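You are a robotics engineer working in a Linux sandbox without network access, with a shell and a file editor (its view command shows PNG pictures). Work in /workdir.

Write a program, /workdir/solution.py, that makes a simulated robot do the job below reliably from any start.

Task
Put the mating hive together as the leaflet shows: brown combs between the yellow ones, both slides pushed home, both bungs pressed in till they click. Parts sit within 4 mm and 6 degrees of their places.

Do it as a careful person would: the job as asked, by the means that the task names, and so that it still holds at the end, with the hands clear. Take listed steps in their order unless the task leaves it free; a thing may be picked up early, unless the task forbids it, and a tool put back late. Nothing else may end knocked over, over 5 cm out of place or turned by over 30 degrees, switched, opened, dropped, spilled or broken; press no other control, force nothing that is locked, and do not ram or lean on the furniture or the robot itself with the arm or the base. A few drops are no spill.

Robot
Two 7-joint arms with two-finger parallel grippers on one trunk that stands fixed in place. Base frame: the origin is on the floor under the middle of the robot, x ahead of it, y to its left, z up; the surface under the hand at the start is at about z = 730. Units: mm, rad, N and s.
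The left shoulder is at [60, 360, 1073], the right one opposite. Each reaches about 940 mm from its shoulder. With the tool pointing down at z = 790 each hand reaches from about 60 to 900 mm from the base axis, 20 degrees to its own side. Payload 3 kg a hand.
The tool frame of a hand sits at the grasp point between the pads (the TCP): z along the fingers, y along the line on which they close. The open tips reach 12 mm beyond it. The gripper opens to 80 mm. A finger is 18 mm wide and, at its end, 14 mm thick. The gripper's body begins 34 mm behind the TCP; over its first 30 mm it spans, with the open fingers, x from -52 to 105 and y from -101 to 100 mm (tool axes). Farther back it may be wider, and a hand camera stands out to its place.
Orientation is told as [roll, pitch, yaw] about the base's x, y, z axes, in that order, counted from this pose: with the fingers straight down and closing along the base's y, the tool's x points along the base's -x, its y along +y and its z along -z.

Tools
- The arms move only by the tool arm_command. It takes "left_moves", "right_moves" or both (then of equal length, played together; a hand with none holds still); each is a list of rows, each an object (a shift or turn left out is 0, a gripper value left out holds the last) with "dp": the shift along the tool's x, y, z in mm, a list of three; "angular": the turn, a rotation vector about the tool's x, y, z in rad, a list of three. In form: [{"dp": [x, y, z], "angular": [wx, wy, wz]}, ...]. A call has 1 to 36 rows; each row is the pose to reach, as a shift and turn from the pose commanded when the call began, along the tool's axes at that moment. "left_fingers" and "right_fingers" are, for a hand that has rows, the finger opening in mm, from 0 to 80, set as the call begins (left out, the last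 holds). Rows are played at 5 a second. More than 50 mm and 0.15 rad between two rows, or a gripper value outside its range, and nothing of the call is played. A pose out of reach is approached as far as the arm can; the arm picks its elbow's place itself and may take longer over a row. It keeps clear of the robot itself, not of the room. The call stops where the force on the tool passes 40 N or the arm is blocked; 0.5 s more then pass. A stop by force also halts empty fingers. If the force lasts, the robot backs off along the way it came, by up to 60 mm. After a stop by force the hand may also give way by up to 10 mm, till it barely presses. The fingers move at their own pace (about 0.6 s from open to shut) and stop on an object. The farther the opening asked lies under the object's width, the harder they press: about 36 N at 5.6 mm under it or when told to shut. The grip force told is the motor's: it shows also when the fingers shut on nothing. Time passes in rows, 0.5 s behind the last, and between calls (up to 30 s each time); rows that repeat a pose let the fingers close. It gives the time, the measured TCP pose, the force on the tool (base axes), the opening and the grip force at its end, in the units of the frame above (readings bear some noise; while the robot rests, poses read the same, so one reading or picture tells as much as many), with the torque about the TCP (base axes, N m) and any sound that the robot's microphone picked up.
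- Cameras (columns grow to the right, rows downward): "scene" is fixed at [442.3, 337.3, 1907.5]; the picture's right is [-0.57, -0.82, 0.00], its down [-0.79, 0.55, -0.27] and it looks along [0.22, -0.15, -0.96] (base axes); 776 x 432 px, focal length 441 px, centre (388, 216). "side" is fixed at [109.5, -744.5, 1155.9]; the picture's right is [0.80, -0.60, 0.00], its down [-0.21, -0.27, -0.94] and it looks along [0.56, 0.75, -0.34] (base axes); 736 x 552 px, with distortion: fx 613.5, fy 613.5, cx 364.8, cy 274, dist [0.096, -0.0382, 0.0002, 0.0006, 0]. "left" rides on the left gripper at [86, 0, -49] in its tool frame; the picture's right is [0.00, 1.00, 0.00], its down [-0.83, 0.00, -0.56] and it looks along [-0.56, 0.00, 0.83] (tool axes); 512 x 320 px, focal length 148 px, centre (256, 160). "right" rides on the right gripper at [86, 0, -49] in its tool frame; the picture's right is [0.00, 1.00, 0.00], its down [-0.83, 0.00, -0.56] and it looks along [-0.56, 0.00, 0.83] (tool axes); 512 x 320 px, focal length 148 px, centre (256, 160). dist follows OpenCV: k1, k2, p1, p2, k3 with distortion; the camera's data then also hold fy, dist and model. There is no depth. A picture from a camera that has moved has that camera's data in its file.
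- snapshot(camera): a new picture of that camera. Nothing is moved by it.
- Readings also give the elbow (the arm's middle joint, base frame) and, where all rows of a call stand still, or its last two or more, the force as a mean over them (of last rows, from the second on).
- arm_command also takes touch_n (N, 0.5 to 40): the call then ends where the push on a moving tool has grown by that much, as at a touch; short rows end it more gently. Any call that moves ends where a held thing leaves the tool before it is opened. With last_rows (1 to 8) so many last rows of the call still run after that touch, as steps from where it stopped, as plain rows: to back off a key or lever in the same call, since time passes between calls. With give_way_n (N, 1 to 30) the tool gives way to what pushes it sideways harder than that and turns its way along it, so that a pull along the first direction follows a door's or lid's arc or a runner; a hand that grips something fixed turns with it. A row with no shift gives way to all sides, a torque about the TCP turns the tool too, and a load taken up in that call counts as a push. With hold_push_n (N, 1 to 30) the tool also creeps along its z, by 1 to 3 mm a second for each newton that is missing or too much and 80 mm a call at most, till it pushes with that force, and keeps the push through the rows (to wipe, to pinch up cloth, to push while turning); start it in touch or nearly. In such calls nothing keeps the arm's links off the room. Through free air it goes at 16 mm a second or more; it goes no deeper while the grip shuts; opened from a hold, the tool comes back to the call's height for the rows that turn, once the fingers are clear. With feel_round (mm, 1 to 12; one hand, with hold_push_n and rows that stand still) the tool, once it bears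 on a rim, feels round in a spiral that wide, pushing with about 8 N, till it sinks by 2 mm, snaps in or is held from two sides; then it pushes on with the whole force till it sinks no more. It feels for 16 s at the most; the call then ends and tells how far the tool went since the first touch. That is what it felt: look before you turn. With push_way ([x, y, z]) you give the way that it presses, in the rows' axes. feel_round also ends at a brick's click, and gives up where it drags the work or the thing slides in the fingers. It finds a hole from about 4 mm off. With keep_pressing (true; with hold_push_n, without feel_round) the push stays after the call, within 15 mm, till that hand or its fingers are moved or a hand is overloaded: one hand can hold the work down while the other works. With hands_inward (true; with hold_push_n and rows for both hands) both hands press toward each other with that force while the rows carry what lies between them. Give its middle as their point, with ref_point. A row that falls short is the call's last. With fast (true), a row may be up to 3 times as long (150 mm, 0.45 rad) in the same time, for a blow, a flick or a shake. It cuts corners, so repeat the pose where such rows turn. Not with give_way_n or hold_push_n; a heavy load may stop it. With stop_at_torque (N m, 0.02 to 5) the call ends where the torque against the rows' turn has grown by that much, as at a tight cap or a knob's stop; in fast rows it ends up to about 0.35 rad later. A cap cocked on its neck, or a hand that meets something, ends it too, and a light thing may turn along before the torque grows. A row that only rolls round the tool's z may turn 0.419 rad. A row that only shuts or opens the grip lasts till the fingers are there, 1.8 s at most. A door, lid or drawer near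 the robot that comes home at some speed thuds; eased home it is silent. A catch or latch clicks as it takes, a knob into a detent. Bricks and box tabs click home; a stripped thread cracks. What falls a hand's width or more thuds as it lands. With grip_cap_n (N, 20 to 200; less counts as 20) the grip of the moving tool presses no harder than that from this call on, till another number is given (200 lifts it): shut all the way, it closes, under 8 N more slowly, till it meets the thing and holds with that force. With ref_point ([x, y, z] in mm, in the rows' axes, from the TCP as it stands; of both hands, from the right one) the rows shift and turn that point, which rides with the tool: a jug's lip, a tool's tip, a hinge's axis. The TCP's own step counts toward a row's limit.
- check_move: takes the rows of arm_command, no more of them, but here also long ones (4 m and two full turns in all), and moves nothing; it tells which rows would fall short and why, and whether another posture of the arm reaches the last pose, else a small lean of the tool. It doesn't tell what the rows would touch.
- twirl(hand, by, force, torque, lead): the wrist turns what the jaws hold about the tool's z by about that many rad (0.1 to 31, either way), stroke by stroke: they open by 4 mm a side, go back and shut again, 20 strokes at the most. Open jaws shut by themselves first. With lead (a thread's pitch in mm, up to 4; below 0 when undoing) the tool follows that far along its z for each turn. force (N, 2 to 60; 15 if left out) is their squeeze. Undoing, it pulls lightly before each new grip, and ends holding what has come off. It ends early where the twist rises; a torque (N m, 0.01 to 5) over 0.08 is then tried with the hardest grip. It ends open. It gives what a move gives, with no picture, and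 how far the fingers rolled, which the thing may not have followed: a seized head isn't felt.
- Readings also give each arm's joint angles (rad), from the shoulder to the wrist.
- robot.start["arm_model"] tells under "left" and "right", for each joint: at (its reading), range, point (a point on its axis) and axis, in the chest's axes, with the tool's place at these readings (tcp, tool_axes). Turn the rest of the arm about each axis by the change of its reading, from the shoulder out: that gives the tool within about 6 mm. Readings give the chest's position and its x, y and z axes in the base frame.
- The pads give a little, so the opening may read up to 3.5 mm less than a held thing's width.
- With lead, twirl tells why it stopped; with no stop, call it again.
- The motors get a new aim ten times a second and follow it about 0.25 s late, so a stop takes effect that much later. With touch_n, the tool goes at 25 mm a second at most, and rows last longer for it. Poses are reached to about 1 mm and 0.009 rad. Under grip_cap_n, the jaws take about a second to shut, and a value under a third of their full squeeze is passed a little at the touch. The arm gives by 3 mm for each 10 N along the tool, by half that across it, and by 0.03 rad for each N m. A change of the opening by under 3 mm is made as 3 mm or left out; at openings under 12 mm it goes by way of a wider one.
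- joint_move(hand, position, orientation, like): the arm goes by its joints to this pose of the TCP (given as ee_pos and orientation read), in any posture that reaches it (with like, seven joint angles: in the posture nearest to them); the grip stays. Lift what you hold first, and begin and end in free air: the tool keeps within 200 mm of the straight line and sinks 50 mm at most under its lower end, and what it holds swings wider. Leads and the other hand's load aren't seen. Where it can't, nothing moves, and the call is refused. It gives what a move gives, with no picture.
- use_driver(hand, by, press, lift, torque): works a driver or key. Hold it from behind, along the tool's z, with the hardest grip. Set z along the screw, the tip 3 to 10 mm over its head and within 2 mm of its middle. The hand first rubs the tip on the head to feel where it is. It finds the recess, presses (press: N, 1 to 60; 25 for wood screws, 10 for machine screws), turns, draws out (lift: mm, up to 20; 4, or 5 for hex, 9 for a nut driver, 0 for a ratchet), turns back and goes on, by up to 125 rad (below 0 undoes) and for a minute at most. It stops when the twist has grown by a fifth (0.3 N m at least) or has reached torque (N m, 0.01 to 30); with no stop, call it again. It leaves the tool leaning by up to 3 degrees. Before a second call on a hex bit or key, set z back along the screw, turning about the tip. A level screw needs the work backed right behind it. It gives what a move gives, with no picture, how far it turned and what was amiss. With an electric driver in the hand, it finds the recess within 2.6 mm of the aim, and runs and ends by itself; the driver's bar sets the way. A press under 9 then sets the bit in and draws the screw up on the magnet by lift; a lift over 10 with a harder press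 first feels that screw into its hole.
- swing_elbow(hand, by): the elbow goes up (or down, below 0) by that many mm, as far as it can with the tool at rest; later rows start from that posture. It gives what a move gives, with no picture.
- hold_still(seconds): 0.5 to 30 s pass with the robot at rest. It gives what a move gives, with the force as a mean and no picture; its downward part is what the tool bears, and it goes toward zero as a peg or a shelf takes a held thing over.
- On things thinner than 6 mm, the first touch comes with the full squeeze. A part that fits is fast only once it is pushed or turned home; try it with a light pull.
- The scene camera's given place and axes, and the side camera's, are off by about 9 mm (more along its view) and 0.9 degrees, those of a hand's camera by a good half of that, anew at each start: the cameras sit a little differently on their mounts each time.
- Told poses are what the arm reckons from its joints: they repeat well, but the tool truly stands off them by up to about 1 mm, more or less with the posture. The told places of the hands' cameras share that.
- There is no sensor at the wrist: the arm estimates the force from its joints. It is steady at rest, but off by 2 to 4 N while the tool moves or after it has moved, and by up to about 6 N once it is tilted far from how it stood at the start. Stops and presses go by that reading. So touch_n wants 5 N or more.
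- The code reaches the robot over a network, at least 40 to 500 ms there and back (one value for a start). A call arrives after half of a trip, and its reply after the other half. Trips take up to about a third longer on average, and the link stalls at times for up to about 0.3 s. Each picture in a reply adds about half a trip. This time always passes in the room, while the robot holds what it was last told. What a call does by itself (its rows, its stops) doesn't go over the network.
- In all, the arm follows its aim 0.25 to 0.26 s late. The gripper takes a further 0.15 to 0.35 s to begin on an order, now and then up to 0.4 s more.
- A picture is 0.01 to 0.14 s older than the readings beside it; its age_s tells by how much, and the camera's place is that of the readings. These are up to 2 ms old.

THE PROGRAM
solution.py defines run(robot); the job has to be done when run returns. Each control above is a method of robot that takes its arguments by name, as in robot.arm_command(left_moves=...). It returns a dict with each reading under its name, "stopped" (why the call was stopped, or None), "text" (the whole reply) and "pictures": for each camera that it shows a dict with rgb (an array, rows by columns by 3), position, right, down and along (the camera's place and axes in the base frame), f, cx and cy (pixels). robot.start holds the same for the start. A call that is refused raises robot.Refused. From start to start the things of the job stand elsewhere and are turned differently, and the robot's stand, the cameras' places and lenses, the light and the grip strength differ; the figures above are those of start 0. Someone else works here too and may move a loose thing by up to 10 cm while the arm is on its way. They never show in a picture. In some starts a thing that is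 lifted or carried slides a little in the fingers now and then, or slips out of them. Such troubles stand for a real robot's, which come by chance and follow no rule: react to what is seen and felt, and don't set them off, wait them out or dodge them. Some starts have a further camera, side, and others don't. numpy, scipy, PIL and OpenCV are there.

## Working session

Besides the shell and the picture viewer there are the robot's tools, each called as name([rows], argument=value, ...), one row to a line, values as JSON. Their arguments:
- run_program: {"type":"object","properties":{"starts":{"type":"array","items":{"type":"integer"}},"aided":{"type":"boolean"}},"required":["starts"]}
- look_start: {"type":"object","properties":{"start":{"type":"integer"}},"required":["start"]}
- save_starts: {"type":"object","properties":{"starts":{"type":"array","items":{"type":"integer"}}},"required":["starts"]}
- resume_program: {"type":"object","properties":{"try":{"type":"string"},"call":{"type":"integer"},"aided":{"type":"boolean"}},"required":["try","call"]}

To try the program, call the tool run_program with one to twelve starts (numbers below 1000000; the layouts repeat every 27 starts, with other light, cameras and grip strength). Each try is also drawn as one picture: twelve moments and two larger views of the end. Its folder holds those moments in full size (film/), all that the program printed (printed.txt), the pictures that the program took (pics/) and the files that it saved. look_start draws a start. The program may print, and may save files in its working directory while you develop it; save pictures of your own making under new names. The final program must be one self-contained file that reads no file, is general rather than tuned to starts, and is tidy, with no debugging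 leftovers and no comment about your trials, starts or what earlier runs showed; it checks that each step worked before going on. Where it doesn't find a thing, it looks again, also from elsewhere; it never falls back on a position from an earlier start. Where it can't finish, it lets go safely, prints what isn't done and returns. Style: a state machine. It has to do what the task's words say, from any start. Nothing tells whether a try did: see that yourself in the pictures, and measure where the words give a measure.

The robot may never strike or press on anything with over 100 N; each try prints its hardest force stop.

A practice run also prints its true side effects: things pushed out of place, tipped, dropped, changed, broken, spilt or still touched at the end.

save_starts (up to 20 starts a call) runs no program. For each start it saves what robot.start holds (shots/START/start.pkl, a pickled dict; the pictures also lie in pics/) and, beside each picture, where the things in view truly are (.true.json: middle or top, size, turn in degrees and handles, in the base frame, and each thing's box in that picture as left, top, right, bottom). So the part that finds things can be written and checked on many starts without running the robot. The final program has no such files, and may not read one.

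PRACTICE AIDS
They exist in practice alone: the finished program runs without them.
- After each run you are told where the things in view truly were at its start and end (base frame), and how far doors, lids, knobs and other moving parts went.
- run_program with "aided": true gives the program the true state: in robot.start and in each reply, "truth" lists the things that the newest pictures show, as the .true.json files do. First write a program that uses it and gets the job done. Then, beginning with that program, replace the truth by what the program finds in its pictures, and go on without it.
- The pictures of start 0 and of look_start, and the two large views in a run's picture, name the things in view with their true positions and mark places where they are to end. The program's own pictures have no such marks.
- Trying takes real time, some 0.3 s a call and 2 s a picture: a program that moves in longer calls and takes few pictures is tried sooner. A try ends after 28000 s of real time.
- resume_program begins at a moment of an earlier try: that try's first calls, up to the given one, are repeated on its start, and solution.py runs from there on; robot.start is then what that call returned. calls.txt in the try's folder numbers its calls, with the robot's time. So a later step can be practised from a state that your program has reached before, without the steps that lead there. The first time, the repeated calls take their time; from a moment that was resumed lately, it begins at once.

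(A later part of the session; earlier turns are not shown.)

```bash
cd /workdir; cat src/d_find.py
```

```text
# ------------------------------------------------------------------- finding

CELL = 4.0
MAP_X, MAP_Y = np.arange(440, 1240, CELL), np.arange(-800, 800, CELL)
TELLING = [COLOURS.index(name) for name in ("blue", "red", "green", "white", "wood", "brown")]
# The paints by which each kind is found, the main one first.
LOOKS = {"body": ("blue",), "roof": ("red", "blue", "wood"), "gate": ("red",), "grid": ("green",), "floor": ("white", "wood"),
         "feeder": ("white",), "leaflet": ("white",), "crown": ("wood",), "foundation": ("wood", "yellow"),
         "comb": ("brown", "wax"), "bung": ("cork",)}
HALF_TURN = turn("z", 180)
GATE_RESTS = (90.0, -69.0)


def resting(kind, attitude, height=0.0):
    """The pose of a part in that attitude, its middle over the origin and its lowest corner at that height."""
    shape = SHAPES[kind]
    pose = attitude @ shift(*-shape.middle)
    return shift(z=height - apply(pose, shape.corners)[:, 2].min()) @ pose


def laid_flat(thing, pose):
    """The pose of a thing at that pose once its most level face lies on the bench."""
    normal = pose[:3, :3] @ np.where(abs(pose[2, :3]) == abs(pose[2, :3]).max(), np.sign(pose[2, :3]), 0)
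    level = twist(np.r_[0, 0, 0, unit(np.cross(normal, UP)) * np.arccos(min(normal[2], 1))]) @ pose
    return on_table(*apply(pose, thing.shape.middle)[:2], 0) @ resting(thing.kind, frame([0, 0, 0], level[:3, :3]))


def about(point, rotation):
    return shift(*point) @ rotation @ shift(*-np.asarray(point, float))


def loose(thing):
    """The prior for a thing that may have shifted on what it stands on."""
    if thing.rests:
        return stiffness(thing.pose, (10, 10, 0.05), (0.03, 0.03, 5))
    if thing.host:
        return stiffness(thing.pose, (2, 2, 1), 1.5)
    return stiffness(thing.pose, (8, 8, 4), 8)


def paint_match(thing, views, things):
    """The share of a thing's visible faces that show their paint, each paint counting alike."""
    shape, tally = thing.shape, np.zeros((len(COLOURS), 2))
    for view in views:
        pose, eye = view.place(thing), view.pose[:3, 3]
        points, normals = apply(pose, shape.skin), shape.skin_normals @ pose[:3, :3].T
        pixels, inside = view.project(points)
        inside &= (normals * unit(eye - points)).sum(1) > 0.25
        inside &= np.isin(shape.skin_colours, TELLING) & (
            (shape.skin_colours != COLOURS.index("wood")) | (normals[:, 2] > 0.5))
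        index = np.flatnonzero(inside)
        index = index[view.cast(things, pixels[index])[0] > np.linalg.norm(points[index] - eye, axis=1) - 1]
        for colour in np.unique(shape.skin_colours[index]):
            mine = pixels[index[shape.skin_colours[index] == colour]]
            tally[colour] += read(view.paints[colour], mine[None]).sum(), len(mine)
    weight = np.minimum(tally[:, 1], 10)
    return float((weight @ (tally[:, 0] / np.maximum(tally[:, 1], 1)) + 0.5) / (weight.sum() + 1))


def credit(thing):
    """How well the pictures bear a fitted thing out."""
    return (thing.match + thing.weakest) * thing.paint ** 0.3 * thing.seen ** 0.12 * (1 + 0.08 * thing.rests) if thing else 0


def nearest_views(views, thing, count):
    """The views that show the thing from nearest."""
    def remoteness(view):
        middle = apply(view.place(thing), thing.shape.middle)
        return np.linalg.norm(view.pose[:3, 3] - middle) / view.f + 10 * (not view.project(middle)[1])

    return sorted(views, key=remoteness)[:count]


class Finder:
    """Searches the bench for things, leaving out what the things already known account for."""

    def __init__(self, views, known=()):
        self.views, self.known, self.layers = views, [], {}
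        self.open = [view.masks[0].copy() for view in views]
        for thing in known:
            self.account_for(thing)

    def account_for(self, thing):
        self.known.append(thing)
        self.layers = {}
        for view, mask in zip(self.views, self.open):
            for corners in thing.shape.solids:
                points = apply(view.place(thing), corners)
                if apply(inverse(view.pose), points)[:, 2].min() > 5:
                    outline = cv2.convexHull(np.clip(view.project(points)[0], -9999, 9999).round().astype(np.int32))
                    cv2.fillConvexPoly(mask, outline, 0)
                    cv2.polylines(mask, [outline], True, 0, 3)

    def _sample(self, channel, height, cell=CELL, fill=1):
        """One channel of every view on a level plane, with gaps up to fill px closed, and how much each view counts."""
        axes = [np.arange(axis[0], axis[-1] + CELL, cell) for axis in (MAP_X, MAP_Y)]
        grid = np.stack(np.meshgrid(*axes, [TABLE + height], indexing="ij"), -1)[:, :, 0]
        for view, mask in zip(self.views, self.open):
            pixels, inside = view.project(grid)
            way = view.pose[:3, 3] - grid
            steepness = way[..., 2] ** 2 / np.einsum("ijk,ijk->ij", way, way)
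            image = cv2.morphologyEx(view.paints[channel], cv2.MORPH_CLOSE, np.ones((fill, fill)))
            yield read(image, pixels), read(mask, pixels) * inside * steepness ** 2

    def _layer(self, colour, height, fill):
        step = 8 if fill == 1 else 16
        key = colour, step * round(height / step), CELL, fill
        if key not in self.layers:
            samples = list(self._sample(*key))
            layer = sum(value * weight for value, weight in samples) / (sum(weight for _, weight in samples) + 0.02)
            self.layers[key] = np.pad(layer.astype(np.float32), 70)
        return self.layers[key]

    @staticmethod
    def _template(shape, rest, colour):
        """Points that should show the paint (weight over zero), and points round them that shouldn't."""
        def topmost(points):
            ways = unit(points - [0, 0, 1e4])
            reach, face = shape.cast(apply(inverse(rest), [0, 0, 1e4]), ways @ rest[:3, :3])
            return 1e4 + reach * ways[:, 2], np.where(np.isfinite(reach), shape.colours[shape.owner[face]], -1)

        points = apply(rest, shape.skin)
        on_top = (shape.skin_normals @ rest[2, :3] > 0.3) & (topmost(points)[0] < points[:, 2] + 1)
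        groups = [(points[on_top & (shape.skin_colours == colour)], 1.0)]
        if COLOURS[colour] != "wood":
            groups.append((points[shape.skin_colours == colour], 1.0))
        template = []
        for inner, weight in groups:
            outer = np.vstack([inner + step for step in ((11, 0, 0), (-11, 0, 0), (0, 11, 0), (0, -11, 0))])
            outer = outer[(topmost(outer)[1] != colour) | (topmost(outer)[0] < outer[:, 2] - 50)]
            for group, sign in ((inner, 1), (outer, -0.8)):
                group = group[np.random.default_rng(0).permutation(len(group))[:60]]
                template += [(*point, sign / len(group) / len(groups)) for point in group]
        return np.array(template)

    def guesses(self, kind, rest, near=None, count=2):
        """The poses, with their scores, at which the thing's main paint shows best."""
        colour = COLOURS.index(LOOKS[kind][0])
        template = self._template(SHAPES[kind], rest, colour)
        layers = [self._layer(colour, z, 21 if kind == "leaflet" else 1) for z in template[:, 2]]
        radius = np.hypot(template[:, 0], template[:, 1]).max()
        yaws = np.linspace(-180, 180, 4 * int(np.clip(radius / 6, 6, 24)), endpoint=False)
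        scores = np.zeros((len(yaws), len(MAP_X), len(MAP_Y)), np.float32)
        for score, yaw in zip(scores, yaws):
            cells = np.round(apply(turn("z", yaw), template[:, :3])[:, :2] / CELL).astype(int) + 70
            for (i, j), layer, weight in zip(cells, layers, template[:, 3].astype(np.float32)):
                score += weight * layer[i:i + len(MAP_X), j:j + len(MAP_Y)]
        if near is not None:
            scores[:, np.hypot(MAP_X[:, None] - near[0], MAP_Y - near[1]) > near[2]] = -1
        found = []
        for _ in range(count):
            k, i, j = np.unravel_index(scores.argmax(), scores.shape)
            found.append((float(scores[k, i, j]), on_table(MAP_X[i], MAP_Y[j], yaws[k]) @ rest))
            scores[abs(wrap(yaws - yaws[k])) < 40, max(i - 6, 0):i + 7, max(j - 6, 0):j + 7] = -1
        return found

    def discs(self, height, count=6):
        """Where a bung's head at that height shows best: a disc that is brighter than its rim all round."""
        total, weights = 0, 0
        ways = [(np.cos(a), np.sin(a)) for a in np.arange(12) * np.pi / 6]
        corks = self._sample(COLOURS.index("cork"), height, 2.0)
        for (bright, weight), (cork, _) in zip(self._sample(len(PAINTS), height, 2.0), corks):
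            bright = cv2.GaussianBlur(bright, (0, 0), 0.8)
            rim = sum(np.tanh((np.roll(bright, (round(6.5 * c), round(6.5 * s)), (0, 1))
                               - np.roll(bright, (round(10.5 * c), round(10.5 * s)), (0, 1))) / 0.08) for c, s in ways)
            weight = cv2.erode(weight, np.ones((17, 17)))
            total, weights = total + weight * rim / 12 * np.minimum(3 * cv2.blur(cork, (9, 9)), 1), weights + weight
        score = total / (weights + 0.3)
        found = []
        for _ in range(count):
            i, j = np.unravel_index(score.argmax(), score.shape)
            found.append((float(score[i, j]), on_table(MAP_X[0] + 2 * i, MAP_Y[0] + 2 * j, 0)))
            score[max(i - 12, 0):i + 13, max(j - 12, 0):j + 13] = -1
        return found

    def best(self, candidates, spans=(6, 3)):
        """The candidate that holds best once it is fitted, or None if none holds."""
        for thing in candidates:
            views = nearest_views(self.views, thing, 5)
            fit({thing: loose(thing)}, views, self.known + [thing], spans)
            thing.paint = paint_match(thing, views, self.known + [thing])
        return max((thing for thing in candidates if thing.match > 0.3 and thing.paint + thing.weakest > 0.65),
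                   default=None, key=credit)

    def candidates(self, kind, attitude=np.eye(4), height=0.0, near=None, count=2):
        """Things of that kind and attitude, at the places where their paint shows best."""
        guesses = self.guesses(kind, resting(kind, attitude, height), near, count)
        return [Thing(kind, pose, rests=height == 0) for score, pose in guesses if score > max(0.6 * guesses[0][0], 0.08)]

    def find(self, kind, near=None):
        """One thing of that kind that isn't known yet, or None."""
        if kind == "bung":
            spots = [pose for score, pose in self.discs(22.7) if score > 0.5]
            return self.best([Thing(kind, pose, rests=True) for pose in spots
                              if near is None or np.hypot(*(pose[:2, 3] - near[:2])) < near[2]][:3], spans=(3, 2))
        if kind in ("rack", "block"):
            guest, slots = ("foundation", RACK_SLOTS) if kind == "rack" else ("grid", BLOCK_SLOTS)
            guests = self.candidates(guest, height=slots[0][2, 3], near=near, count=2)
            return self.best([Thing(kind, guest.pose @ inverse(slot), rests=True) for guest in guests for slot in slots],
                             spans=(8, 5, 3))
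        if kind == "gate":
            found = [thing for angle in GATE_RESTS for thing in self.candidates(kind, turn("y", angle), near=near)]
            found += [thing for angle in (-45, 45) for thing in self.candidates(kind, turn("y", angle), 0.5, near, 1)]
            found = [Thing(kind, about(thing.middle, turn("z", angle)) @ thing.pose, thing.rests)
                     for thing in found for angle in (0, 90, 180, 270)]
            return self.best(found + self.slotted(kind), spans=(5, 3, 2))
        if kind == "grid":
            return self.best(self.slotted(kind))
        found = self.candidates(kind, near=near, count={"leaflet": 10, "feeder": 3}.get(kind, 2))
        if kind == "body":
            found += [Thing(kind, thing.pose @ HALF_TURN, rests=True) for thing in found]
        return self.best(found, spans=(12, 6, 3) if kind == "leaflet" else (6, 4, 2))

    def slotted(self, kind):
        """Candidates for a thin part that stands in the slotted block."""
        return [Thing(kind, block.pose @ slot @ flip, host=block) for block in self.known if block.kind == "block"
                for slot in BLOCK_SLOTS for flip in (np.eye(4), HALF_TURN)[:1 + (kind == "gate")]]

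    def edge(self):
        """The x of the bench's near edge: the line at its height on which most views see a change of colour."""
        x, changes = np.arange(380.0, 640.0), []
        points = np.stack(np.meshgrid(x, np.arange(-400, 401, 8), [TABLE], indexing="ij"), -1)[:, :, 0]
        for view, mask in zip(self.views, self.open):
            pixels, inside = view.project(points)
            logs, free = read(view.logs, pixels) * [1, 2.5, 1.5], inside * read(mask, pixels)
            change, weight = np.minimum(np.linalg.norm(logs[4:] - logs[:-4], axis=-1), 0.4), free[4:] * free[:-4]
            changes.append((change * weight).sum(1) / (weight.sum(1) + 10))
        return x[2 + np.median(changes, axis=0).argmax()]

    def frames(self, rack):
        """The five frames in the rack: the two palest are the yellow ones."""
        frames = [Thing("foundation", rack.pose @ slot, host=rack) for slot in RACK_SLOTS]
        frames.sort(key=lambda one: paint_match(one, nearest_views(self.views, one, 4), self.known + [one]))
        return [Thing("comb", one.pose, host=rack) for one in frames[:3]] + frames[3:]


def identify(views):
    """All the things that these views of the whole bench show; they also calibrate the hand cameras."""
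    large = ("roof", "body", "floor", "crown")
    for kinds in (large, large + ("rack", "block", "leaflet", "grid", "gate", "feeder", "bung", "bung")):
        finder = Finder(views)
        for kind in kinds:
            thing = finder.find(kind)
            if thing:
                for found in (finder.frames(thing) if kind == "rack" else []) + [thing]:
                    finder.account_for(found)
        standing = [thing for thing in finder.known if thing.kind in large + ("feeder", "rack", "block")]
        spans = (6, 4, 2) if kinds is large else (5, 3, 2)
        fit({thing: loose(thing) for thing in standing}, views, finder.known, spans, HANDS, pads=kinds is not large)
    return finder.known
```

```bash
cd /workdir; cat src/h_job.py
```

```text
# ---------------------------------------------------------- the state machine

# Poses of the left hand (x, y, z, yaw, tilt), mirrored for the right one: two rounds of the bench, and out of the way.
TOURS = ([(600, 300, 1080, 0, -15), (690, 170, 1060, -35, -5), (790, 300, 1050, 0, 3), (700, 400, 1050, -90, -15),
          (690, 500, 1060, 30, -8)],
         [(640, 110, 1040, 0, -12), (770, 130, 1050, -40, 12), (700, 280, 1040, 40, -10), (780, 430, 1050, 10, 5),
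          (620, 450, 1040, -30, -18)])
PARKING = (490, 400, 1060, -50, 15)
PATIENCE = 8  # Setbacks in one step.
MOST_MOVES = 20  # Plans for one step.
TIME_LIMIT = 2400
NUDGES = np.array([(0, 0), (0, 0), (1, 0), (-1, 0), (0, 1), (0, -1), (1, 1), (-1, 1), (-1, -1), (1, -1),
                   (2, 0), (-2, 0), (0, 2), (0, -2)])
PLAY = {"floor": 2.0, "feeder": 1.7, "roof": 1.9}


def vantage(hand, x, y, z, yaw, tilt):
    return tool_pose(x, y * SIDE[hand], z, yaw * SIDE[hand], tilt)


class State(Enum):
    SURVEY = auto()
    CHOOSE = auto()
    PLAN = auto()
    APPROACH = auto()
    GRIP = auto()
    DRAG = auto()
    PULL = auto()
    CARRY = auto()
    INSERT = auto()
    RELEASE = auto()
    PUSH = auto()
    CHECK = auto()
    REVIEW = auto()
    RECOVER = auto()
    SEARCH = auto()
    FINISH = auto()
    END = auto()


class Job:
    """Each state is a method of the same name that gives the next state."""

    def __init__(self, robot):
        self.arms, self.bench, self.steps = Arms(robot), Bench(), leaflet()
        self.step, self.move, self.origin, self.lost, self.likely = self.steps[0], None, None, None, []
        self.reviews, self.tours = ["roof", None], 0

    def run(self, state=State.SURVEY):
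        while state is not State.END:
            try:
                state = getattr(self, state.name.lower())()
            except (Trouble, Lost, self.arms.robot.Refused) as setback:
                print(f"{self.step.name}: {setback}")
                self.step.setbacks += 1
                self.lost = getattr(setback, "thing", None)
                hopeless = self.step.setbacks > PATIENCE + 3 * bool(self.bench.held)
                state = State.END if state is State.FINISH else State.FINISH if hopeless else State.RECOVER

    # Helpers

    def go(self, hand, end, opening, **options):
        """Takes a hand, with what it holds, to a pose by a clear route."""
        arms = self.arms
        load = self.bench.held if self.bench.held and self.bench.held.hand == hand else None
        if max(apart(arms.tool(hand), end)) < 1.5 and (load or abs(arms.opening(hand) - opening) < 3):
            return
        path = route(hand, arms.tool(hand), end, max(opening, arms.opening(hand)), self.bench.standing, load)
        if path is None:
            raise Trouble("no clear route")
        arms.travel(hand, *path, fingers=None if load else opening, **options)

    def park(self, hand):
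        self.go(hand, vantage(hand, *PARKING), 80)
        if self.arms.wound_up(hand):
            self.arms.unwind(hand)
        self.arms.raise_elbow(hand)

    def unwind(self, hand):
        """Has a wound-up arm change its posture, high up and as much nearer to its shoulder as that takes."""
        arms = self.arms
        high = shift(z=max(TABLE + 300 - arms.tool(hand)[2, 3], 1)) @ arms.tool(hand)
        inward = (vantage(hand, *PARKING) - high)[:3, 3] * [1, 1, 0]
        for share in (0, 0.3, 0.6):
            arms.move(hand, shift(*inward * share) @ high, pace=15)
            if arms.tool(hand)[2, 3] < TABLE + 200 or arms.unwind(hand):
                break

    def reach(self, hand, end, opening):
        """Takes an empty hand to its next work, with the other one out of the way."""
        self.park(OTHER[hand])
        self.go(hand, end, opening)
        if self.arms.wound_up(hand):
            self.unwind(hand)
            self.go(hand, end, opening)
        self.arms.raise_elbow(hand)

    def rise(self, hand, height=HOVER):
        tool = self.arms.tool(hand)
        self.arms.travel(hand, above(tool, 2), above(tool, 25), within_reach(hand, above(tool, height)), pace=15)

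    def look(self):
        return [self.arms.snapshot(hand) for hand in HANDS]

    def tour(self):
        """Views of the whole bench from the free hands, from other places than the last time."""
        views, held = [], self.bench.held
        hands = without(HANDS, held and held.hand)
        for hand in hands:
            self.park(hand)
        if held:
            self.withdraw()
            self.go(held.hand, shift(z=40) @ vantage(held.hand, *PARKING), 0, pace=25, spin=5)
        for hand in hands:
            for spot in TOURS[self.tours % 2]:
                self.go(hand, vantage(hand, *spot), 80)
                views.append(self.arms.snapshot(hand))
            self.park(hand)
        self.tours += 1
        return views

    def circle(self, spot, height):
        """Views of one spot from all round it, from that height over it or as low as there is room."""
        hand, views = "left" if spot[1] > 0 else "right", []
        for twist_angle in (70, -10, -90, -170):
            turned = Posture(hand, tool_pose(max(spot[0], 560), *spot[1:])).twisted(twist_angle)
            ends = (within_reach(hand, turned @ shift(z / 3, 0, -z)) for z in range(int(height), 400, 15))
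            for end in itertools.islice((end for end in ends if hand_clear(hand, end, 80, self.bench.standing, 20)), 1):
                self.reach(hand, end, 80)
            views.append(self.arms.snapshot(hand))
        return views

    def hunt(self, thing, views, radius):
        """Searches these views for a part that may have fallen over, and looks from close by if they leave a doubt."""
        bench, last = self.bench, thing.pose
        if bench.find_fallen(thing, views, radius, self.likely) and thing.kind != "bung":
            return True
        if bench.find_fallen(thing, self.circle(thing.middle, 30 + 1.2 * thing.shape.radius), 50, self.likely):
            return True
        bench.hand_over(thing, last)
        return False

    def holding(self, offset):
        """The tool pose that has the held thing at that offset from its place."""
        return self.move.place.at(offset) @ inverse(self.move.thing.pose)

    def watch(self, margin=0.22):
        """Measures the thing in hand and its host in the same pictures; gives how far out of its place it is."""
        thing, hand, _, place, _ = self.move
        views = self.look()
        self.bench.measure_held(thing, views, margin)
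        if place.host:
            self.bench.measure(place.host, views, (5, 3, 2))
        return place.miss(self.arms.tool(hand) @ thing.pose)[0]

    def align(self, offset):
        for _ in range(3):
            self.arms.travel(self.move.hand, self.holding(offset), pace=5, touch_n=9)
            self.watch()
            if max(apart(self.arms.aims[self.move.hand], self.holding(offset))) < 0.8:
                break

    def thread(self, first, last, aside):
        """Takes the thing in hand past a catch, trying a little to each side if it snags."""
        thing, hand, _, place, _ = self.move
        level = thing.kind == "floor"  # Its thin edge is stroked down over the slot till it finds it.
        across = np.array([UP, 0 * UP]) if level else turn("z", 25 * self.step.setbacks)[:2, :3]
        stroke = 2.5 * UP * level
        marks = ((first + 4, 1), (0.8 * first + 0.2 * last, 1), (0.2 * first + 0.8 * last, -1), (last, 0))
        for nudge in NUDGES[:4 if level else None] @ across * PLAY.get(thing.kind, 1.4):
            offsets = [place.outward * out + stroke * share + aside + nudge for out, share in marks]
            self.align(offsets[0])
            touched = self.arms.move(hand, *map(self.holding, offsets), pace=1.5, touch_n=8)
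            if touched:
                self.check_grip()
                self.arms.travel(hand, shift(*place.host.pose[:3, :3] @ place.outward * 3) @ self.arms.tool(hand), pace=2)
            if self.watch(0.1 if touched else 0.22) < last + (5 if level else 2.5) and not touched:
                return
        raise Trouble("it doesn't go in")

    def check_grip(self):
        if self.arms.opening(self.move.hand) < self.move.grip.width / 2:
            raise Trouble("the fingers are empty")

    def withdraw(self):
        """Eases the thing in hand out of where it is."""
        thing, hand = self.move[:2]
        tool, way = self.arms.tool(hand), 22 * UP
        if thing.kind == "floor":
            slot = self.steps[0].places(self.bench.all("body")[0])[0]
            out, aside = slot.miss(tool @ thing.pose)
            if -5 < out < 134 and np.linalg.norm(aside) < 7:
                way = slot.host.pose[:3, :3] @ slot.outward * (136 - out)
        self.arms.travel(hand, shift(*way) @ tool, pace=5)

    def let_go(self, thing, opening, host=None):
        hand = thing.hand
        self.bench.hand_over(thing, self.arms.tool(hand) @ thing.pose, host=host)
        self.arms.fingers(hand, opening)

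    def next_step(self):
        return next((step for step in self.steps if not step.done), None)

    # States

    def survey(self):
        wanted, views = Counter(step.kind for step in self.steps) + Counter(["body"]), []
        for _ in range(3):
            views += self.tour()
            self.bench.things = identify(views[-20:])
            missing = wanted - Counter(thing.kind for thing in self.bench.things)
            if not missing and all(thing.match + thing.weakest > 1.04 for thing in self.bench.things if thing.kind not in FRAMES):
                break
        if missing:
            print("Not found:", ", ".join(missing))
        Planner.edge = Finder(views, self.bench.things).edge()
        return State.FINISH if missing else State.CHOOSE

    def choose(self):
        step = self.next_step()
        if self.reviews and self.reviews[0] == (step and step.kind):
            return State.REVIEW
        self.step = step or self.step
        return State.PLAN if step else State.FINISH

    def plan(self):
        step, things = self.step, self.bench.things
        step.plans += 1
        if step.setbacks > PATIENCE or step.plans > MOST_MOVES or self.arms.reply["clock"] > TIME_LIMIT:
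            return State.FINISH
        parts = [step.thing] if step.thing else without(self.bench.all(step.kind), *(other.thing for other in self.steps))
        body, places = self.bench.all("body")[0], step.places(self.bench.all(step.host)[0])
        planners = [Planner(part, things) for part in sorted(parts, key=lambda part: (bool(part.host), part.rests))]
        ideas = [lambda: step.entered() and step.pushes < 3 and planners[0].push(step.place()),
                 lambda: step.kind == "grid" and parts[0].host and Stands(body, things).better(step, parts[0], 1.5),
                 *(partial(planner.direct if planner.thing.host else planner.find, places) for planner in planners),
                 lambda: step.entered() and planners[0].push(step.place()),
                 lambda: planners[0].thing.host and planners[0].find(places),
                 lambda: (step.entered() or not step.thing) and Stands(body, things).better(step, planners[0].thing),
                 lambda: planners[0].make_room(places, Planner.find),
                 lambda: planners[0].slide(places),
                 lambda: planners[0].make_room(places, Planner.slide),
                 lambda: not planners[0].thing.host and Stands(body, things).aside(step, planners[0].thing)]
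        self.move = next(filter(None, (idea() for idea in ideas)), None)
        if self.move is None and max(step.misses()) < 7:
            print(f"{step.name}: it may be a little off its place, but can't be reached to mend that")
            step.accept()
            return State.CHOOSE
        if self.move is None:
            step.setbacks += 2
            raise Trouble("no way to do it")
        return {Transfer: State.APPROACH, Pull: State.PULL, Push: State.PUSH}[type(self.move)]

    def approach(self):
        thing, hand, grip, _, _ = self.move
        planned = thing.pose
        self.reach(hand, above(planned @ grip.taking, HOVER), grip.opening)
        self.bench.locate(thing, self.look())
        return State.PLAN if max(apart(planned, thing.pose)) > 5 else State.GRIP

    def grip(self):
        thing, hand, grip, place, track = self.move
        arms = self.arms
        arms.travel(hand, above(thing.pose @ grip.taking, 28), pace=15)
        self.bench.locate(thing, [arms.snapshot(hand)], (4, 2))
        tool = thing.pose @ grip.taking
        arms.move(hand, above(tool, 28), above(tool, 2), tool, pace=3, touch_n=9)
        if max(apart(arms.tool(hand), tool)) > 2.5 or not -4 < arms.fingers(hand, 0) - grip.width < 4 + abs(grip.cant) / 2:
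            thing.failed_grips.append((hand, grip))
            raise Trouble("the fingers didn't get hold of the part")
        if track:
            return State.DRAG
        self.origin = place if thing.host and thing.host.kind in ("body", "crown") else present_place(thing)
        self.bench.hand_over(thing, gripped(inverse(arms.tool(hand)) @ thing.pose, grip), hand)
        return State.CARRY

    def drag(self):
        thing, hand, grip, _, track = self.move
        # Scraping over the bench would shake the floor slide out, so once that is in the body is lifted a little.
        lift, tools = shift(z=12 if self.steps[0].thing else 2), [pose @ grip.pose for pose in track]
        try:
            self.arms.travel(hand, lift @ self.arms.tool(hand), *(lift @ tool for tool in tools), pace=10, spin=2.5)
            self.arms.travel(hand, tools[-1], pace=3)
        finally:
            reached = self.arms.tool(hand) @ inverse(grip.pose)
            self.bench.relocate(thing, on_table(*reached[:2, 3], yaw_of(reached)))
        self.arms.fingers(hand, grip.opening)
        self.rise(hand)
        self.bench.measure(thing, self.look(), (10, 6, 3, 2))
        return State.PLAN

    def pull(self):
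        thing, hand, point, press, way = self.move
        arms, planned = self.arms, thing.pose
        self.reach(hand, above(press, HOVER), 0)
        self.bench.measure(thing, self.look())
        if max(apart(planned, thing.pose)) > 5:
            return State.PLAN
        moved = (thing.middle - apply(planned, thing.shape.middle)) * [1, 1, 0]
        arms.travel(hand, shift(*moved) @ press, pace=12)
        if not arms.move(hand, shift(*moved - 24 * UP) @ press, pace=1.2, touch_n=7):
            raise Lost(thing)
        start = arms.tool(hand)
        arms.move(hand, shift(*way - moved) @ start, pace=6, hold_push_n=12, push_way=(start[:3, :3].T @ -UP).tolist())
        poses = towed(thing, point + moved, (arms.tool(hand) - start)[:3, 3] * [1, 1, 0])
        thing.pose, thing.rests = laid_flat(thing, poses[-1]), True
        self.rise(hand)
        self.bench.measure(thing, self.look(), (12, 6, 3, 2), [poses[0], laid_flat(thing, poses[len(poses) // 2])])
        return State.PLAN

    def carry(self):
        thing, hand, grip, place, _ = self.move
        self.withdraw()
        self.go(hand, within_reach(hand, shift(z=SAG) @ self.holding(place.way[0])), grip.width, pace=25, spin=5)
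        return State.INSERT

    def insert(self):
        thing, hand, grip, place, _ = self.move
        arms, end = self.arms, place.way[-1] @ place.outward
        out = self.watch(margin=0)
        if place.catches:
            before = place.outward * (place.catches[0][0] + 4)
            arms.travel(hand, *map(self.holding, [*place.way[:-1][:2], before]), pace=5, touch_n=9)
        for first, out in place.catches:
            # The roof has to pass the crown board, which may lie a little off the body, before it meets the body.
            crown = thing.kind == "roof" and first > 15 and next(step for step in self.steps if step.kind == "crown")
            self.thread(first, out, crown.place().miss(crown.thing.pose)[1] if crown else 0)
        early = out > end + 9 and arms.move(hand, self.holding(place.outward * (end + 6)), pace=5, touch_n=10)
        if early and place.host:
            raise Trouble("it stops short of its place")
        firm = thing.kind == "gate" and bool(place.host)
        if not early:
            arms.move(hand, self.holding(place.outward * (end or (-8 if firm else -1.5))), pace=1.2, touch_n=16 if firm else 7)
        self.check_grip()
        return State.RELEASE

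    def release(self):
        thing, hand, grip, place, _ = self.move
        self.let_go(thing, letting_go(thing, grip, place), place.host)
        if not place.host:
            thing.pose, thing.rests = place.settled, place is not self.origin or stands_on_bench(place.pose)
        elif place.host.kind == self.step.host:
            self.step.thing, self.step.pushes = thing, 0
        self.rise(hand, 45)
        return State.PLAN if self.step.entered() else State.CHECK

    def push(self):
        thing, hand, poke = self.move
        step, arms, place = self.step, self.arms, self.step.place()

        def tool(out):
            return place.host.pose @ shift(*place.outward * out) @ poke

        self.reach(hand, above(tool(max(step.misses()[0], 0) + 9), 45), 0)
        self.bench.locate(thing, self.look(), place=place)
        if step.seated():
            step.accept()
            return State.CHOOSE
        if not step.entered():
            raise Trouble("it isn't in its way in")
        start, clicks = tool(max(step.misses()[0], 0) + 9), arms.clicks
        step.pushes += 1
        arms.travel(hand, above(start, 45), above(start, 2), start, pace=5, touch_n=9)
        if thing.kind == "floor":
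            arms.move(hand, tool(-3), pace=2, touch_n=12)
        else:
            for depth, pace in ((5, 2), (10, 2), (15, 2), (20, 2), (30, 1 + step.pushes * 2)):
                if arms.move(hand, tool(-depth), pace=pace) or arms.clicks > clicks:
                    break
            step.clicked |= arms.clicks > clicks
        arms.travel(hand, tool(9), above(tool(9), 45), pace=8, fingers=None)
        thing.pose = place.host.pose @ place.pose
        return State.CHECK

    def check(self):
        thing, step = self.move.thing, self.step
        if not (thing.host and thing.host.kind == step.host):
            self.bench.locate(thing, self.look(), (8, 5, 3, 2))
            return State.CHOOSE
        views = self.look()
        self.bench.locate(thing, views, place=step.place())
        if not step.seated():
            self.rise(self.move.hand, 50)
            self.bench.locate(thing, views + self.look(), place=step.place())
        if not step.seated():
            raise Trouble("it isn't home")
        step.accept()
        return State.CHOOSE

    def review(self):
        """Looks over the parts that later work can shift, before the roof goes on and at the end."""
        body, kinds = self.bench.all("body")[0], ("floor", "crown" if self.reviews.pop(0) else "roof")
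        x, y, _ = apply(body.pose, [0, -50, 0])
        hand = "left" if y > 20 else "right"
        self.reach(hand, within_reach(hand, tool_pose(x, y, TABLE + 235, yaw_of(body.pose) + 90, 5)), 80)
        views = self.look()
        for step in self.steps:
            if step.done and step.kind in kinds:
                self.bench.locate(step.thing, views, place=step.place())
                if step.seated(0.7):
                    step.accept()
                else:
                    step.done, step.pushes = False, 0
        return State.CHOOSE

    def recover(self):
        arms, held = self.arms, self.bench.held
        self.likely = []
        if self.step.kind == "roof" and not self.step.thing:  # The crown board may have shifted into its way.
            self.reviews = ["roof", None]
        if held and arms.fingers(held.hand, 0) < self.move.grip.width / 2:
            self.let_go(held, 30)
            self.lost, self.likely = held, [self.origin, self.move.place]
        elif held and not self.lost and (self.step.setbacks % 2 == 0 or self.step.setbacks > PATIENCE):
            held.failed_grips.append((held.hand, self.move.grip))
            self.move = self.move._replace(place=self.origin)
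        for hand in without(HANDS, self.bench.held and self.bench.held.hand):
            if arms.tool(hand)[2, 3] < TABLE + 230:
                if isinstance(self.move, Transfer) and 2 < arms.opening(hand) < self.move.grip.opening - 3:
                    arms.fingers(hand, min(arms.opening(hand) + 8, self.move.grip.opening))
                self.rise(hand)
        for hand in filter(arms.wound_up, HANDS):
            if self.bench.held and held.hand == hand and held.kind == "floor":
                self.withdraw()
            self.unwind(hand)
        if self.bench.held:
            return State.SEARCH if self.lost else State.CARRY
        return State.SEARCH if self.lost or self.step.setbacks % 2 == 0 else State.CHOOSE

    def search(self):
        """Looks for a lost thing from here, then from all round it; failing that, looks at everything again."""
        lost, bench, dropped = self.lost, self.bench, bool(self.likely)
        may_lie = lost and lost.kind in PARTS and not bench.held
        found = lost and not dropped and bench.find_again(lost, self.look(), 170, 0.5)
        if may_lie and not found:
            found = self.hunt(lost, self.circle(np.r_[lost.middle[:2], TABLE], 200 + lost.shape.radius), 200)
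        if not found:
            views = self.tour()
            for thing in [thing for thing in bench.standing if not thing.host and thing is not lost]:
                try:
                    bench.measure(thing, nearest_views(views, thing, 5))
                except Lost:
                    bench.find_again(thing, views, 170, 0.4)
            if lost and not (self.hunt(lost, views, 450) if may_lie else bench.find_again(lost, views, 450, 0.4)):
                raise Lost(lost)
        if dropped:
            self.step.claim(lost, bench.all(self.step.host)[0])
        for step in self.steps:
            step.done = step.done and step.seated(0.7)
        return State.CARRY if bench.held else State.CHOOSE

    def finish(self):
        for step in self.steps:
            if not step.done:
                print("Not done:", step.name)
        held = self.bench.held
        if held:
            hand, tool = held.hand, self.arms.tool(held.hand)
            lowest = apply(tool @ held.pose, held.shape.corners)[:, 2].min()
            self.arms.move(hand, shift(z=TABLE - lowest) @ tool, pace=4, touch_n=7)
            self.let_go(held, self.move.grip.opening)
            self.rise(hand)
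        for hand in HANDS:
            self.park(hand)
        return State.END
```

```bash
cd /workdir; cat src/g_bench.py src/d_hunt.py
```

```text
# ----------------------------------------------------------------- the bench

# How a part may have slid or swung between the pads, in the tool's frame.
SLIPS = [shift(x, 0, z) @ turn("y", angle) for x in range(-10, 11, 5) for z in range(-2, 17, 6) for angle in range(-16, 17, 8)]


class Lost(Exception):
    """A thing isn't where it was thought to be."""

    def __init__(self, thing):
        super().__init__(f"the {thing.kind} isn't where it was")
        self.thing = thing


def jolts(pose):
    """Shifts by which a thing at that pose may have been knocked aside."""
    ways = [apply(turn("z", yaw_of(pose) + angle), [1, 0, 0]) for angle in (0, 90, 180, 270)]
    return [shift(*way * distance) for way in ways for distance in (8, 16)]


def in_fingers(thing):
    """The prior for a held thing: it can slide and turn only in the plane of the pads."""
    return stiffness(thing.pose, (3, 0.8, 3), (1, 3, 0.8))


def untouched(thing):
    """The prior for a thing that has hardly moved, so that a poor view can't undo a good one."""
    return stiffness(thing.pose, (0.4, 0.4, 0.05), (0.03, 0.03, 0.2))


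def gripped(pose, grip):
    """The pose in the tool's frame that a thing at that pose takes when the jaws shut on it."""
    slack = untwist(pose @ grip.pose) * [1, 0, 1, 0, 1, 0]
    return twist(slack) @ inverse(grip.pose)


class Bench:
    """What is known of the things on the bench."""

    def __init__(self):
        self.things = []

    def all(self, kind):
        return [thing for thing in self.things if thing.kind == kind]

    @property
    def standing(self):
        return [thing for thing in self.things if not thing.hand]

    @property
    def held(self):
        return next((thing for thing in self.things if thing.hand and not thing.host), None)

    def relocate(self, thing, pose):
        """Puts a thing at that pose; what it carries goes along."""
        moved = pose @ inverse(thing.pose)
        for member in family(thing, self.things):
            member.pose = moved @ member.pose

    def hand_over(self, thing, pose, hand=None, host=None):
        """Notes that a thing, with what it carries, is now at that pose in a hand, or on a host or the bench."""
        self.relocate(thing, pose)
        thing.host, thing.rests = host, False
        for member in family(thing, self.things):
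            member.hand = hand

    def _fit(self, thing, views, spans, starts, prior, favour=0.0):
        """Takes the best of the fits from these starting poses; the first one is favoured by that much."""
        results = []
        for start in starts:
            self.relocate(thing, start)
            fit({thing: prior(thing)}, views, self.things, spans)
            results.append((thing.match + thing.weakest + favour * (not results), thing.match, thing.weakest, thing.pose))
            thing.pose = start
        _, thing.match, thing.weakest, pose = max(results, key=lambda result: result[0])
        self.relocate(thing, pose)

    def measure(self, thing, views, spans=(6, 3, 2), guesses=(), favour=0.0):
        """Corrects the pose of a standing thing from these views; raises Lost if they don't show it."""
        before = thing.pose
        if thing.rests and lean_of(before) < 5:
            before = on_table(*before[:2, 3], yaw_of(before))
        self._fit(thing, views, spans, [before, *guesses], loose, favour)
        if thing.weakest < 0.5 and (not thing.host or thing.kind == "crown"):
            starts = [thing.pose] + [jolt @ thing.pose for jolt in jolts(thing.pose)]
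            self._fit(thing, views, spans, starts, loose, 0.12 * bool(thing.host))
        plausible = thing.match > 0.45 and (thing.seen > 200 or max(apart(before, thing.pose)) < 2.5)
        least = (0.27 if thing.host else 0.33 if plausible else 0.39) - 0.07 * thing.false_alarms
        if thing.weakest < least or thing.match < 0.25 < thing.seen / 40:
            self.relocate(thing, before)
            raise Lost(thing)
        moved = np.linalg.norm(thing.middle - apply(before, thing.shape.middle))
        far_off = thing.grain > 3.2 and not thing.host
        if thing.seen < 15 or far_off and moved < 3 * thing.grain:
            self.relocate(thing, before)  # Too little of it shows, or too far off, to tell this from the camera's own error.
        elif thing.rests:
            self._has_stayed(thing, views, before, untouched, 0.22 if far_off else 0.1)

    def _has_stayed(self, thing, views, before, prior, margin):
        """Gives up a new fit for one close to the pose before, unless the new one is by that margin better."""
        pose, match, weakest = thing.pose, thing.match, thing.weakest
        self._fit(thing, views, (2,), [before], prior)
        if (match - thing.match) / 2 + weakest - thing.weakest < margin:
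            return True
        self.relocate(thing, pose)
        thing.match, thing.weakest = match, weakest
        return False

    def measure_held(self, thing, views, margin):
        """Corrects the pose of a thing between the fingers, if another one fits by that margin better."""
        before = thing.pose
        self._fit(thing, views, (5, 3, 2), [before], in_fingers)
        if thing.match < 0.6 or thing.weakest < 0.42:
            first, score = thing.pose, thing.match + thing.weakest
            self._fit(thing, views, (4, 2), [slip @ before for slip in SLIPS], in_fingers)
            if thing.match + thing.weakest < score + 0.1:
                self._fit(thing, views, (2,), [first], in_fingers)
        if margin and self._has_stayed(thing, views, before, lambda _: stiffness(before, 0.5, 0.5), margin):
            self.relocate(thing, before)

    def locate(self, thing, views, spans=(6, 3, 2), place=None):
        """Measures a thing after what it stands on, trying it also all along the last of its way into that place."""
        if thing.host:
            self.locate(thing.host, views, spans)
        guesses = [place.at(place.outward * out) for out in (0, 5, 10, 15)] if place else []
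        if place and thing.kind in FRAMES:  # One that is in line with its notches has dropped into them.
            thing.pose, guesses[0] = guesses[0], thing.pose
        if thing.kind == "gate" and not (thing.host or thing.rests):  # From afar, its tab may have been overlooked.
            flipped = (thing.pose @ about([0, 0, 37], turn(axis, 180)) for axis in "xyz")
            guesses = [pose for pose in flipped if apply(pose, thing.shape.corners)[:, 2].min() > TABLE - 5]
        # A small part's height shows poorly from above, so it takes a clearly better fit to overrule the expected one.
        favour = 0.25 * bool(place and thing.kind not in ("floor", "crown"))
        self.measure(thing, views, (3, 2) if thing.host else spans, guesses, favour)

    def _upright(self, thing, finder, radius, places):
        """The best candidate for a lost thing: in one of these places, or standing within that radius of where it was."""
        likely = [Thing(thing.kind, thing.pose, thing.rests, thing.host)] + [
            Thing(thing.kind, place.at(), not place.host and stands_on_bench(place.pose), place.host) for place in places]
        found = finder.best(likely, (5, 3, 2))
        if found and found.weakest > 0.5:
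            return found
        return max(found, finder.find(thing.kind, np.r_[thing.middle[:2], radius]), key=credit)

    def _adopt(self, thing, found):
        flips = FLIPS if thing.kind in ("rack", "block", "crown") else FLIPS[:1]
        thing.false_alarms = thing.false_alarms + 1 if np.linalg.norm(found.middle - thing.middle) < 4 else 0
        self.relocate(thing, min((found.pose @ flip for flip in flips), key=lambda pose: apart(pose, thing.pose)[1]))
        thing.rests, thing.host, thing.match, thing.weakest = found.rests, found.host, found.match, found.weakest

    def find_again(self, thing, views, radius, least, places=()):
        """Searches these views for a thing that may have been moved; gives whether it is found."""
        found = self._upright(thing, Finder(views, without(self.standing, *family(thing, self.things))), radius, places)
        if found and found.weakest >= least:
            self._adopt(thing, found)
        return bool(found and found.weakest >= least)

    def find_fallen(self, thing, views, radius, places):
        """Puts a part that may have fallen over where it most likely lies; gives whether that is certain."""
        finder = Finder(views, without(self.standing, *family(thing, self.things)))
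        upright = self._upright(thing, finder, radius, places)
        seeds = [place.at() for place in places] + ([upright.pose] if upright else [])
        found = Hunt(thing.kind, views, finder.known).find(thing.pose, radius, seeds)
        certain = found.match + found.weakest > 1.12 and found.paint > (0.3 if thing.kind == "bung" else 0.6)
        sideways = thing.kind == "grid" and certain and lean_of(found.pose) > 45
        if upright and upright.match + upright.weakest > found.match + found.weakest - 0.1 and not sideways:
            if np.linalg.norm(upright.middle - found.middle) < 15 or not certain and upright.host and thing.kind != "bung":
                found, certain = upright, certain or upright.weakest > 0.5
        self._adopt(thing, found)
        return certain


class Hunt:
    """Searches for a fallen thing, however it lies, by the colours and edges that the known things don't explain."""

    def __init__(self, kind, views, known):
        self.kind, self.shape, self.views, self.known = kind, SHAPES[kind], views, known
        self.random = np.random.default_rng(0)
        self.skin = self.random.permutation(len(self.shape.skin))[:70]
        self.rims = self.random.permutation(np.flatnonzero(np.prod(self.shape.edge_sides, 1).sum(1) < 0.85))[:70]
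        grids = [np.stack(np.meshgrid(*(np.arange(0, n, 2.0) for n in view.size)), -1) for view in views]
        casts = [[a.reshape(grid.shape[:2]) for a in view.cast(known, grid.reshape(-1, 2))[:2]] for view, grid in zip(views, grids)]
        self.reaches, colours = zip(*casts)
        self.stains = self._stains(colours)
        self.lines = [self._lines(view, *cast) for view, cast in zip(views, casts)]

    def _stains(self, colours):
        """How much likelier each pixel's colour is on the fallen thing than on what should be there."""
        pitch = np.array([0.1, 0.025, 0.05]) * (2 if self.kind in ("gate", "grid", "roof") else 1)
        cells = [(colour, *np.clip(cv2.blur(view.logs, (3, 3))[::2, ::2] / pitch + 16.5, 0, 31).astype(int).transpose(2, 0, 1))
                 for view, colour in zip(self.views, colours)]
        tally = np.zeros((len(COLOURS), 32, 32, 32))
        for cell in cells:
            np.add.at(tally, cell, 1)
        usual = gaussian_filter(tally, (0, 1, 1, 1)) / (tally.sum((1, 2, 3), keepdims=True) + 1)
        grid, own = (np.moveaxis(np.indices((32, 32, 32)), 0, -1) - 16) * pitch, 0
        for k, (name, (mean, spread)) in enumerate(PAINTS.items()):
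            misses = ((grid - mean) / spread) ** 2
            usual[k] *= np.exp(-misses[..., 1:].sum(-1) / 4)
            own = own + (name in LOOKS[self.kind]) * np.exp(-misses.sum(-1) / 2) * (pitch / spread).prod() / 16
        evidence = (own - usual - 1e-6) / (own + usual + 1e-5)
        evidence[ROBOT] = 0
        return [evidence[cell] for cell in cells]

    def _lines(self, view, reach, colour):
        """The edges that aren't those of known things: complex numbers whose angle is twice the edge's."""
        slopes = [cv2.Sobel(view.logs * np.float32([1, 2.5, 1.5]), -1, dx, 1 - dx) / 8 for dx in (1, 0)]
        lines = -((slopes[0] + 1j * slopes[1]) ** 2).sum(2)
        lines /= abs(lines) + 0.03 ** 2
        lines = gaussian_filter(lines, 1.3)[::2, ::2]
        known = sum(cv2.morphologyEx(np.float32(layer), cv2.MORPH_GRADIENT, np.ones((3, 3))) for layer in (colour, np.log(reach) * 8))
        if self.kind == "bung":  # It has no long straight edges.
            lines *= 1.5 * np.clip(1.05 - abs(gaussian_filter(lines, 4)) / (gaussian_filter(abs(lines), 4) + 1e-3), 0, 0.67)
        return lines * np.where(known > 0.9, 0.2, 1) * (colour != ROBOT)

    def _shown(self, points):
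        """For each view: the points' pixels, their cells in its maps, the ways to it, and how much each counts."""
        for view, reach in zip(self.views, self.reaches):
            pixels, inside = view.project(points)
            cells = tuple(np.moveaxis((pixels[..., ::-1] * inside[..., None] / 2 + 0.5).astype(int), -1, 0))
            way = view.pose[:3, 3] - points
            distance = np.sqrt(np.einsum("...i,...i", way, way))
            yield pixels, cells, way / distance[..., None], (inside & (distance < reach[cells] + 3)) * 250 / np.maximum(distance, 250)

    def _score(self, middles, turns, edges=1.0):
        shape, axes = self.shape, turns.as_matrix().transpose(0, 2, 1)
        skin, normals = (shape.skin[self.skin] - shape.middle) @ axes + middles[:, None], shape.skin_normals[self.skin] @ axes
        score = -np.maximum(TABLE - skin[..., 2].min(1), 0) / 40
        for stains, (_, cells, ways, weight) in zip(self.stains, self._shown(skin)):
            score += (stains[cells] * weight * np.maximum(np.einsum("...i,...i", ways, normals), 0)).mean(1) * (0.3 if self.kind == "bung" else 1)
        if edges:
            rims = (shape.edge_points[self.rims] - shape.middle) @ axes + middles[:, None]
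            ahead = rims + shape.edge_ways[self.rims] @ axes
            sides = [shape.edge_sides[self.rims, k] @ axes for k in (0, 1)]
            for view, lines, (pixels, cells, ways, weight) in zip(self.views, self.lines, self._shown(rims)):
                along = (view.project(ahead)[0] - pixels) @ [1, -1j]
                facing = np.maximum(*(np.einsum("...i,...i", ways, side) for side in sides)) > 0
                score += edges * (((lines[cells] * along ** 2).real / (abs(along) ** 2 + 0.01) - 0.08) * weight * facing).mean(1)
        return score

    def poses(self, last, radius, likely, count=1600):
        """The poses round the last known one that explain the most, by a random search that narrows down."""
        shape, random = self.shape, self.random
        points = np.r_[last[:2, 3], TABLE + 80] + random.uniform(-1, 1, (200000, 3)) * (radius, radius, 80)
        points = points[points[:, 0] > MAP_X[0] + 30]
        maps = [gaussian_filter(abs(lines), 2) * 3 + stains * 0.3 if self.kind == "bung" else stains for lines, stains in zip(self.lines, self.stains)]
        promise = sum(layer[cells] * weight for layer, (_, cells, _, weight) in zip(maps, self._shown(points)))
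        middles = random.permutation(points[np.argsort(-promise)[:int(count * shape.radius / 10)]])[:count]
        quats = Rotation.from_matrix(last[:3, :3]).as_quat() + random.normal(size=(count, 4)) * np.geomspace(0.1, 10, count)[:, None]
        for k, pose in enumerate(likely):
            middles[k::12] = apply(pose, shape.middle) + random.normal(size=middles[k::12].shape) * 12
            quats[k::12] = Rotation.from_matrix(pose[:3, :3]).as_quat() + random.normal(size=quats[k::12].shape) * 0.08
        turns = Rotation.from_quat(quats)
        for stage, spread in enumerate((1.0, 0.6, 0.35, 0.2, 0.1)):
            edges = stage / 2 + (self.kind == "bung")
            scores = self._score(middles, turns, edges)
            for _ in range(12 + 14 * stage):
                steps = random.normal(size=(len(scores), 6)) * spread * random.random((len(scores), 1))
                trial = middles + steps[:, :3] * shape.radius / 3, Rotation.from_rotvec(steps[:, 3:] / 2) * turns
                tried = self._score(*trial, edges)
                better = (tried > scores)[:, None]
                middles, scores = np.where(better, trial[0], middles), np.maximum(scores, tried)
                turns = Rotation.from_quat(np.where(better, trial[1].as_quat(), turns.as_quat()))
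            keep, quats = [], turns.as_quat()
            for k in np.argsort(-scores):  # The best ones go on, but only a few at each spot and none twice.
                near = np.linalg.norm(middles[keep] - middles[k], axis=1) < shape.radius / 2
                if near.sum() < len(scores) / 8 and not (near & (abs(quats[keep] @ quats[k]) > 0.99)).any():
                    keep.append(k)
            keep = keep[:len(scores) // 2]
            middles, turns = middles[keep], turns[keep]
        return [frame(middle, axes) @ shift(*-shape.middle) for middle, axes in zip(middles, turns.as_matrix())]

    def _merit(self, pose):
        return self._score(apply(pose, [self.shape.middle]), Rotation.from_matrix(pose[None, :3, :3]))[0]

    def rated(self, pose):
        """A candidate that is fitted from that pose, after how well its edges and paints hold, less what it overlaps."""
        thing = Thing(self.kind, pose)
        fit({thing: stiffness(pose, 8, 10)}, nearest_views(self.views, thing, 5), self.known + [thing], (7, 4, 2))
        thing.paint = self._merit(thing.pose)
        overlap = -min(gap(self.shape, thing.pose, other.shape, other.pose, 0) for other in self.known)
        newness = max(thing.paint + 0.2, 0.01) ** (1.0 if self.kind == "bung" else 0.3)
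        return (thing.match + thing.weakest) * newness * thing.seen ** 0.15 * 0.95 ** max(overlap - 3, 0), thing

    def _pattern(self, pose):
        """How much more like its rim a queen grid at that pose shows on its top band and cross bar than on its slots."""
        y, z = np.mgrid[-49:50:1.75, 3:102:1.75].reshape(2, -1)
        rim, solid, total = np.maximum(abs(y), abs(z - 52)) > 46, (z > 86) | (abs(z - 47) < 3), 0.0
        for view, (pixels, _, ways, weight) in zip(self.views, self._shown(apply(pose, np.c_[0 * y, y, z]))):
            colours, weight = read(view.logs, pixels[None])[0] * (0.4, 1, 1), weight * (ways @ pose[:3, 0]) ** 2
            if (weight[rim] > 0).any():
                unlike = np.minimum(np.linalg.norm(colours - np.median(colours[rim & (weight > 0)], 0), axis=1), 0.4)
                total += (np.average(unlike, weights=weight * ~rim + 1e-9) - unlike) @ (weight * (solid & ~rim))
        return total

    def find(self, last, radius, likely=()):
        """The best candidate within that radius of the last known pose."""
        pool = [self.rated(pose) for pose in self.poses(last, radius, likely)[:40]]
        for count in (4, 2, 1):
            pool.sort(key=lambda entry: -entry[0])
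            for _, thing in pool[:count]:
                turned = [thing.pose @ about(self.shape.middle, frame([0, 0, 0], axes)) for axes in Rotation.create_group("O").as_matrix()]
                jolted = [thing.pose @ about(self.shape.middle, twist(self.random.normal(size=6) * (4, 4, 4, 0.1, 0.1, 0.1))) for _ in range(4)]
                pool += map(self.rated, sorted(turned, key=self._merit)[-8:] + jolted)
        thing = max(pool, key=lambda entry: entry[0])[1]
        if self.kind == "grid":  # Its outline is all but square.
            turned = [thing.pose @ about(self.shape.middle, turn("x", angle)) for angle in (0, 90, 180, 270)]
            thing = self.rated(max(turned, key=self._pattern))[1]
        elif self.kind == "bung":  # It is round, so its x axis can be taken to point downward.
            thing.pose = min((thing.pose @ turn("z", angle) for angle in range(0, 360, 2)), key=lambda pose: pose[2, 0])
        thing.rests = stands_on_bench(thing.pose)
        return thing
```

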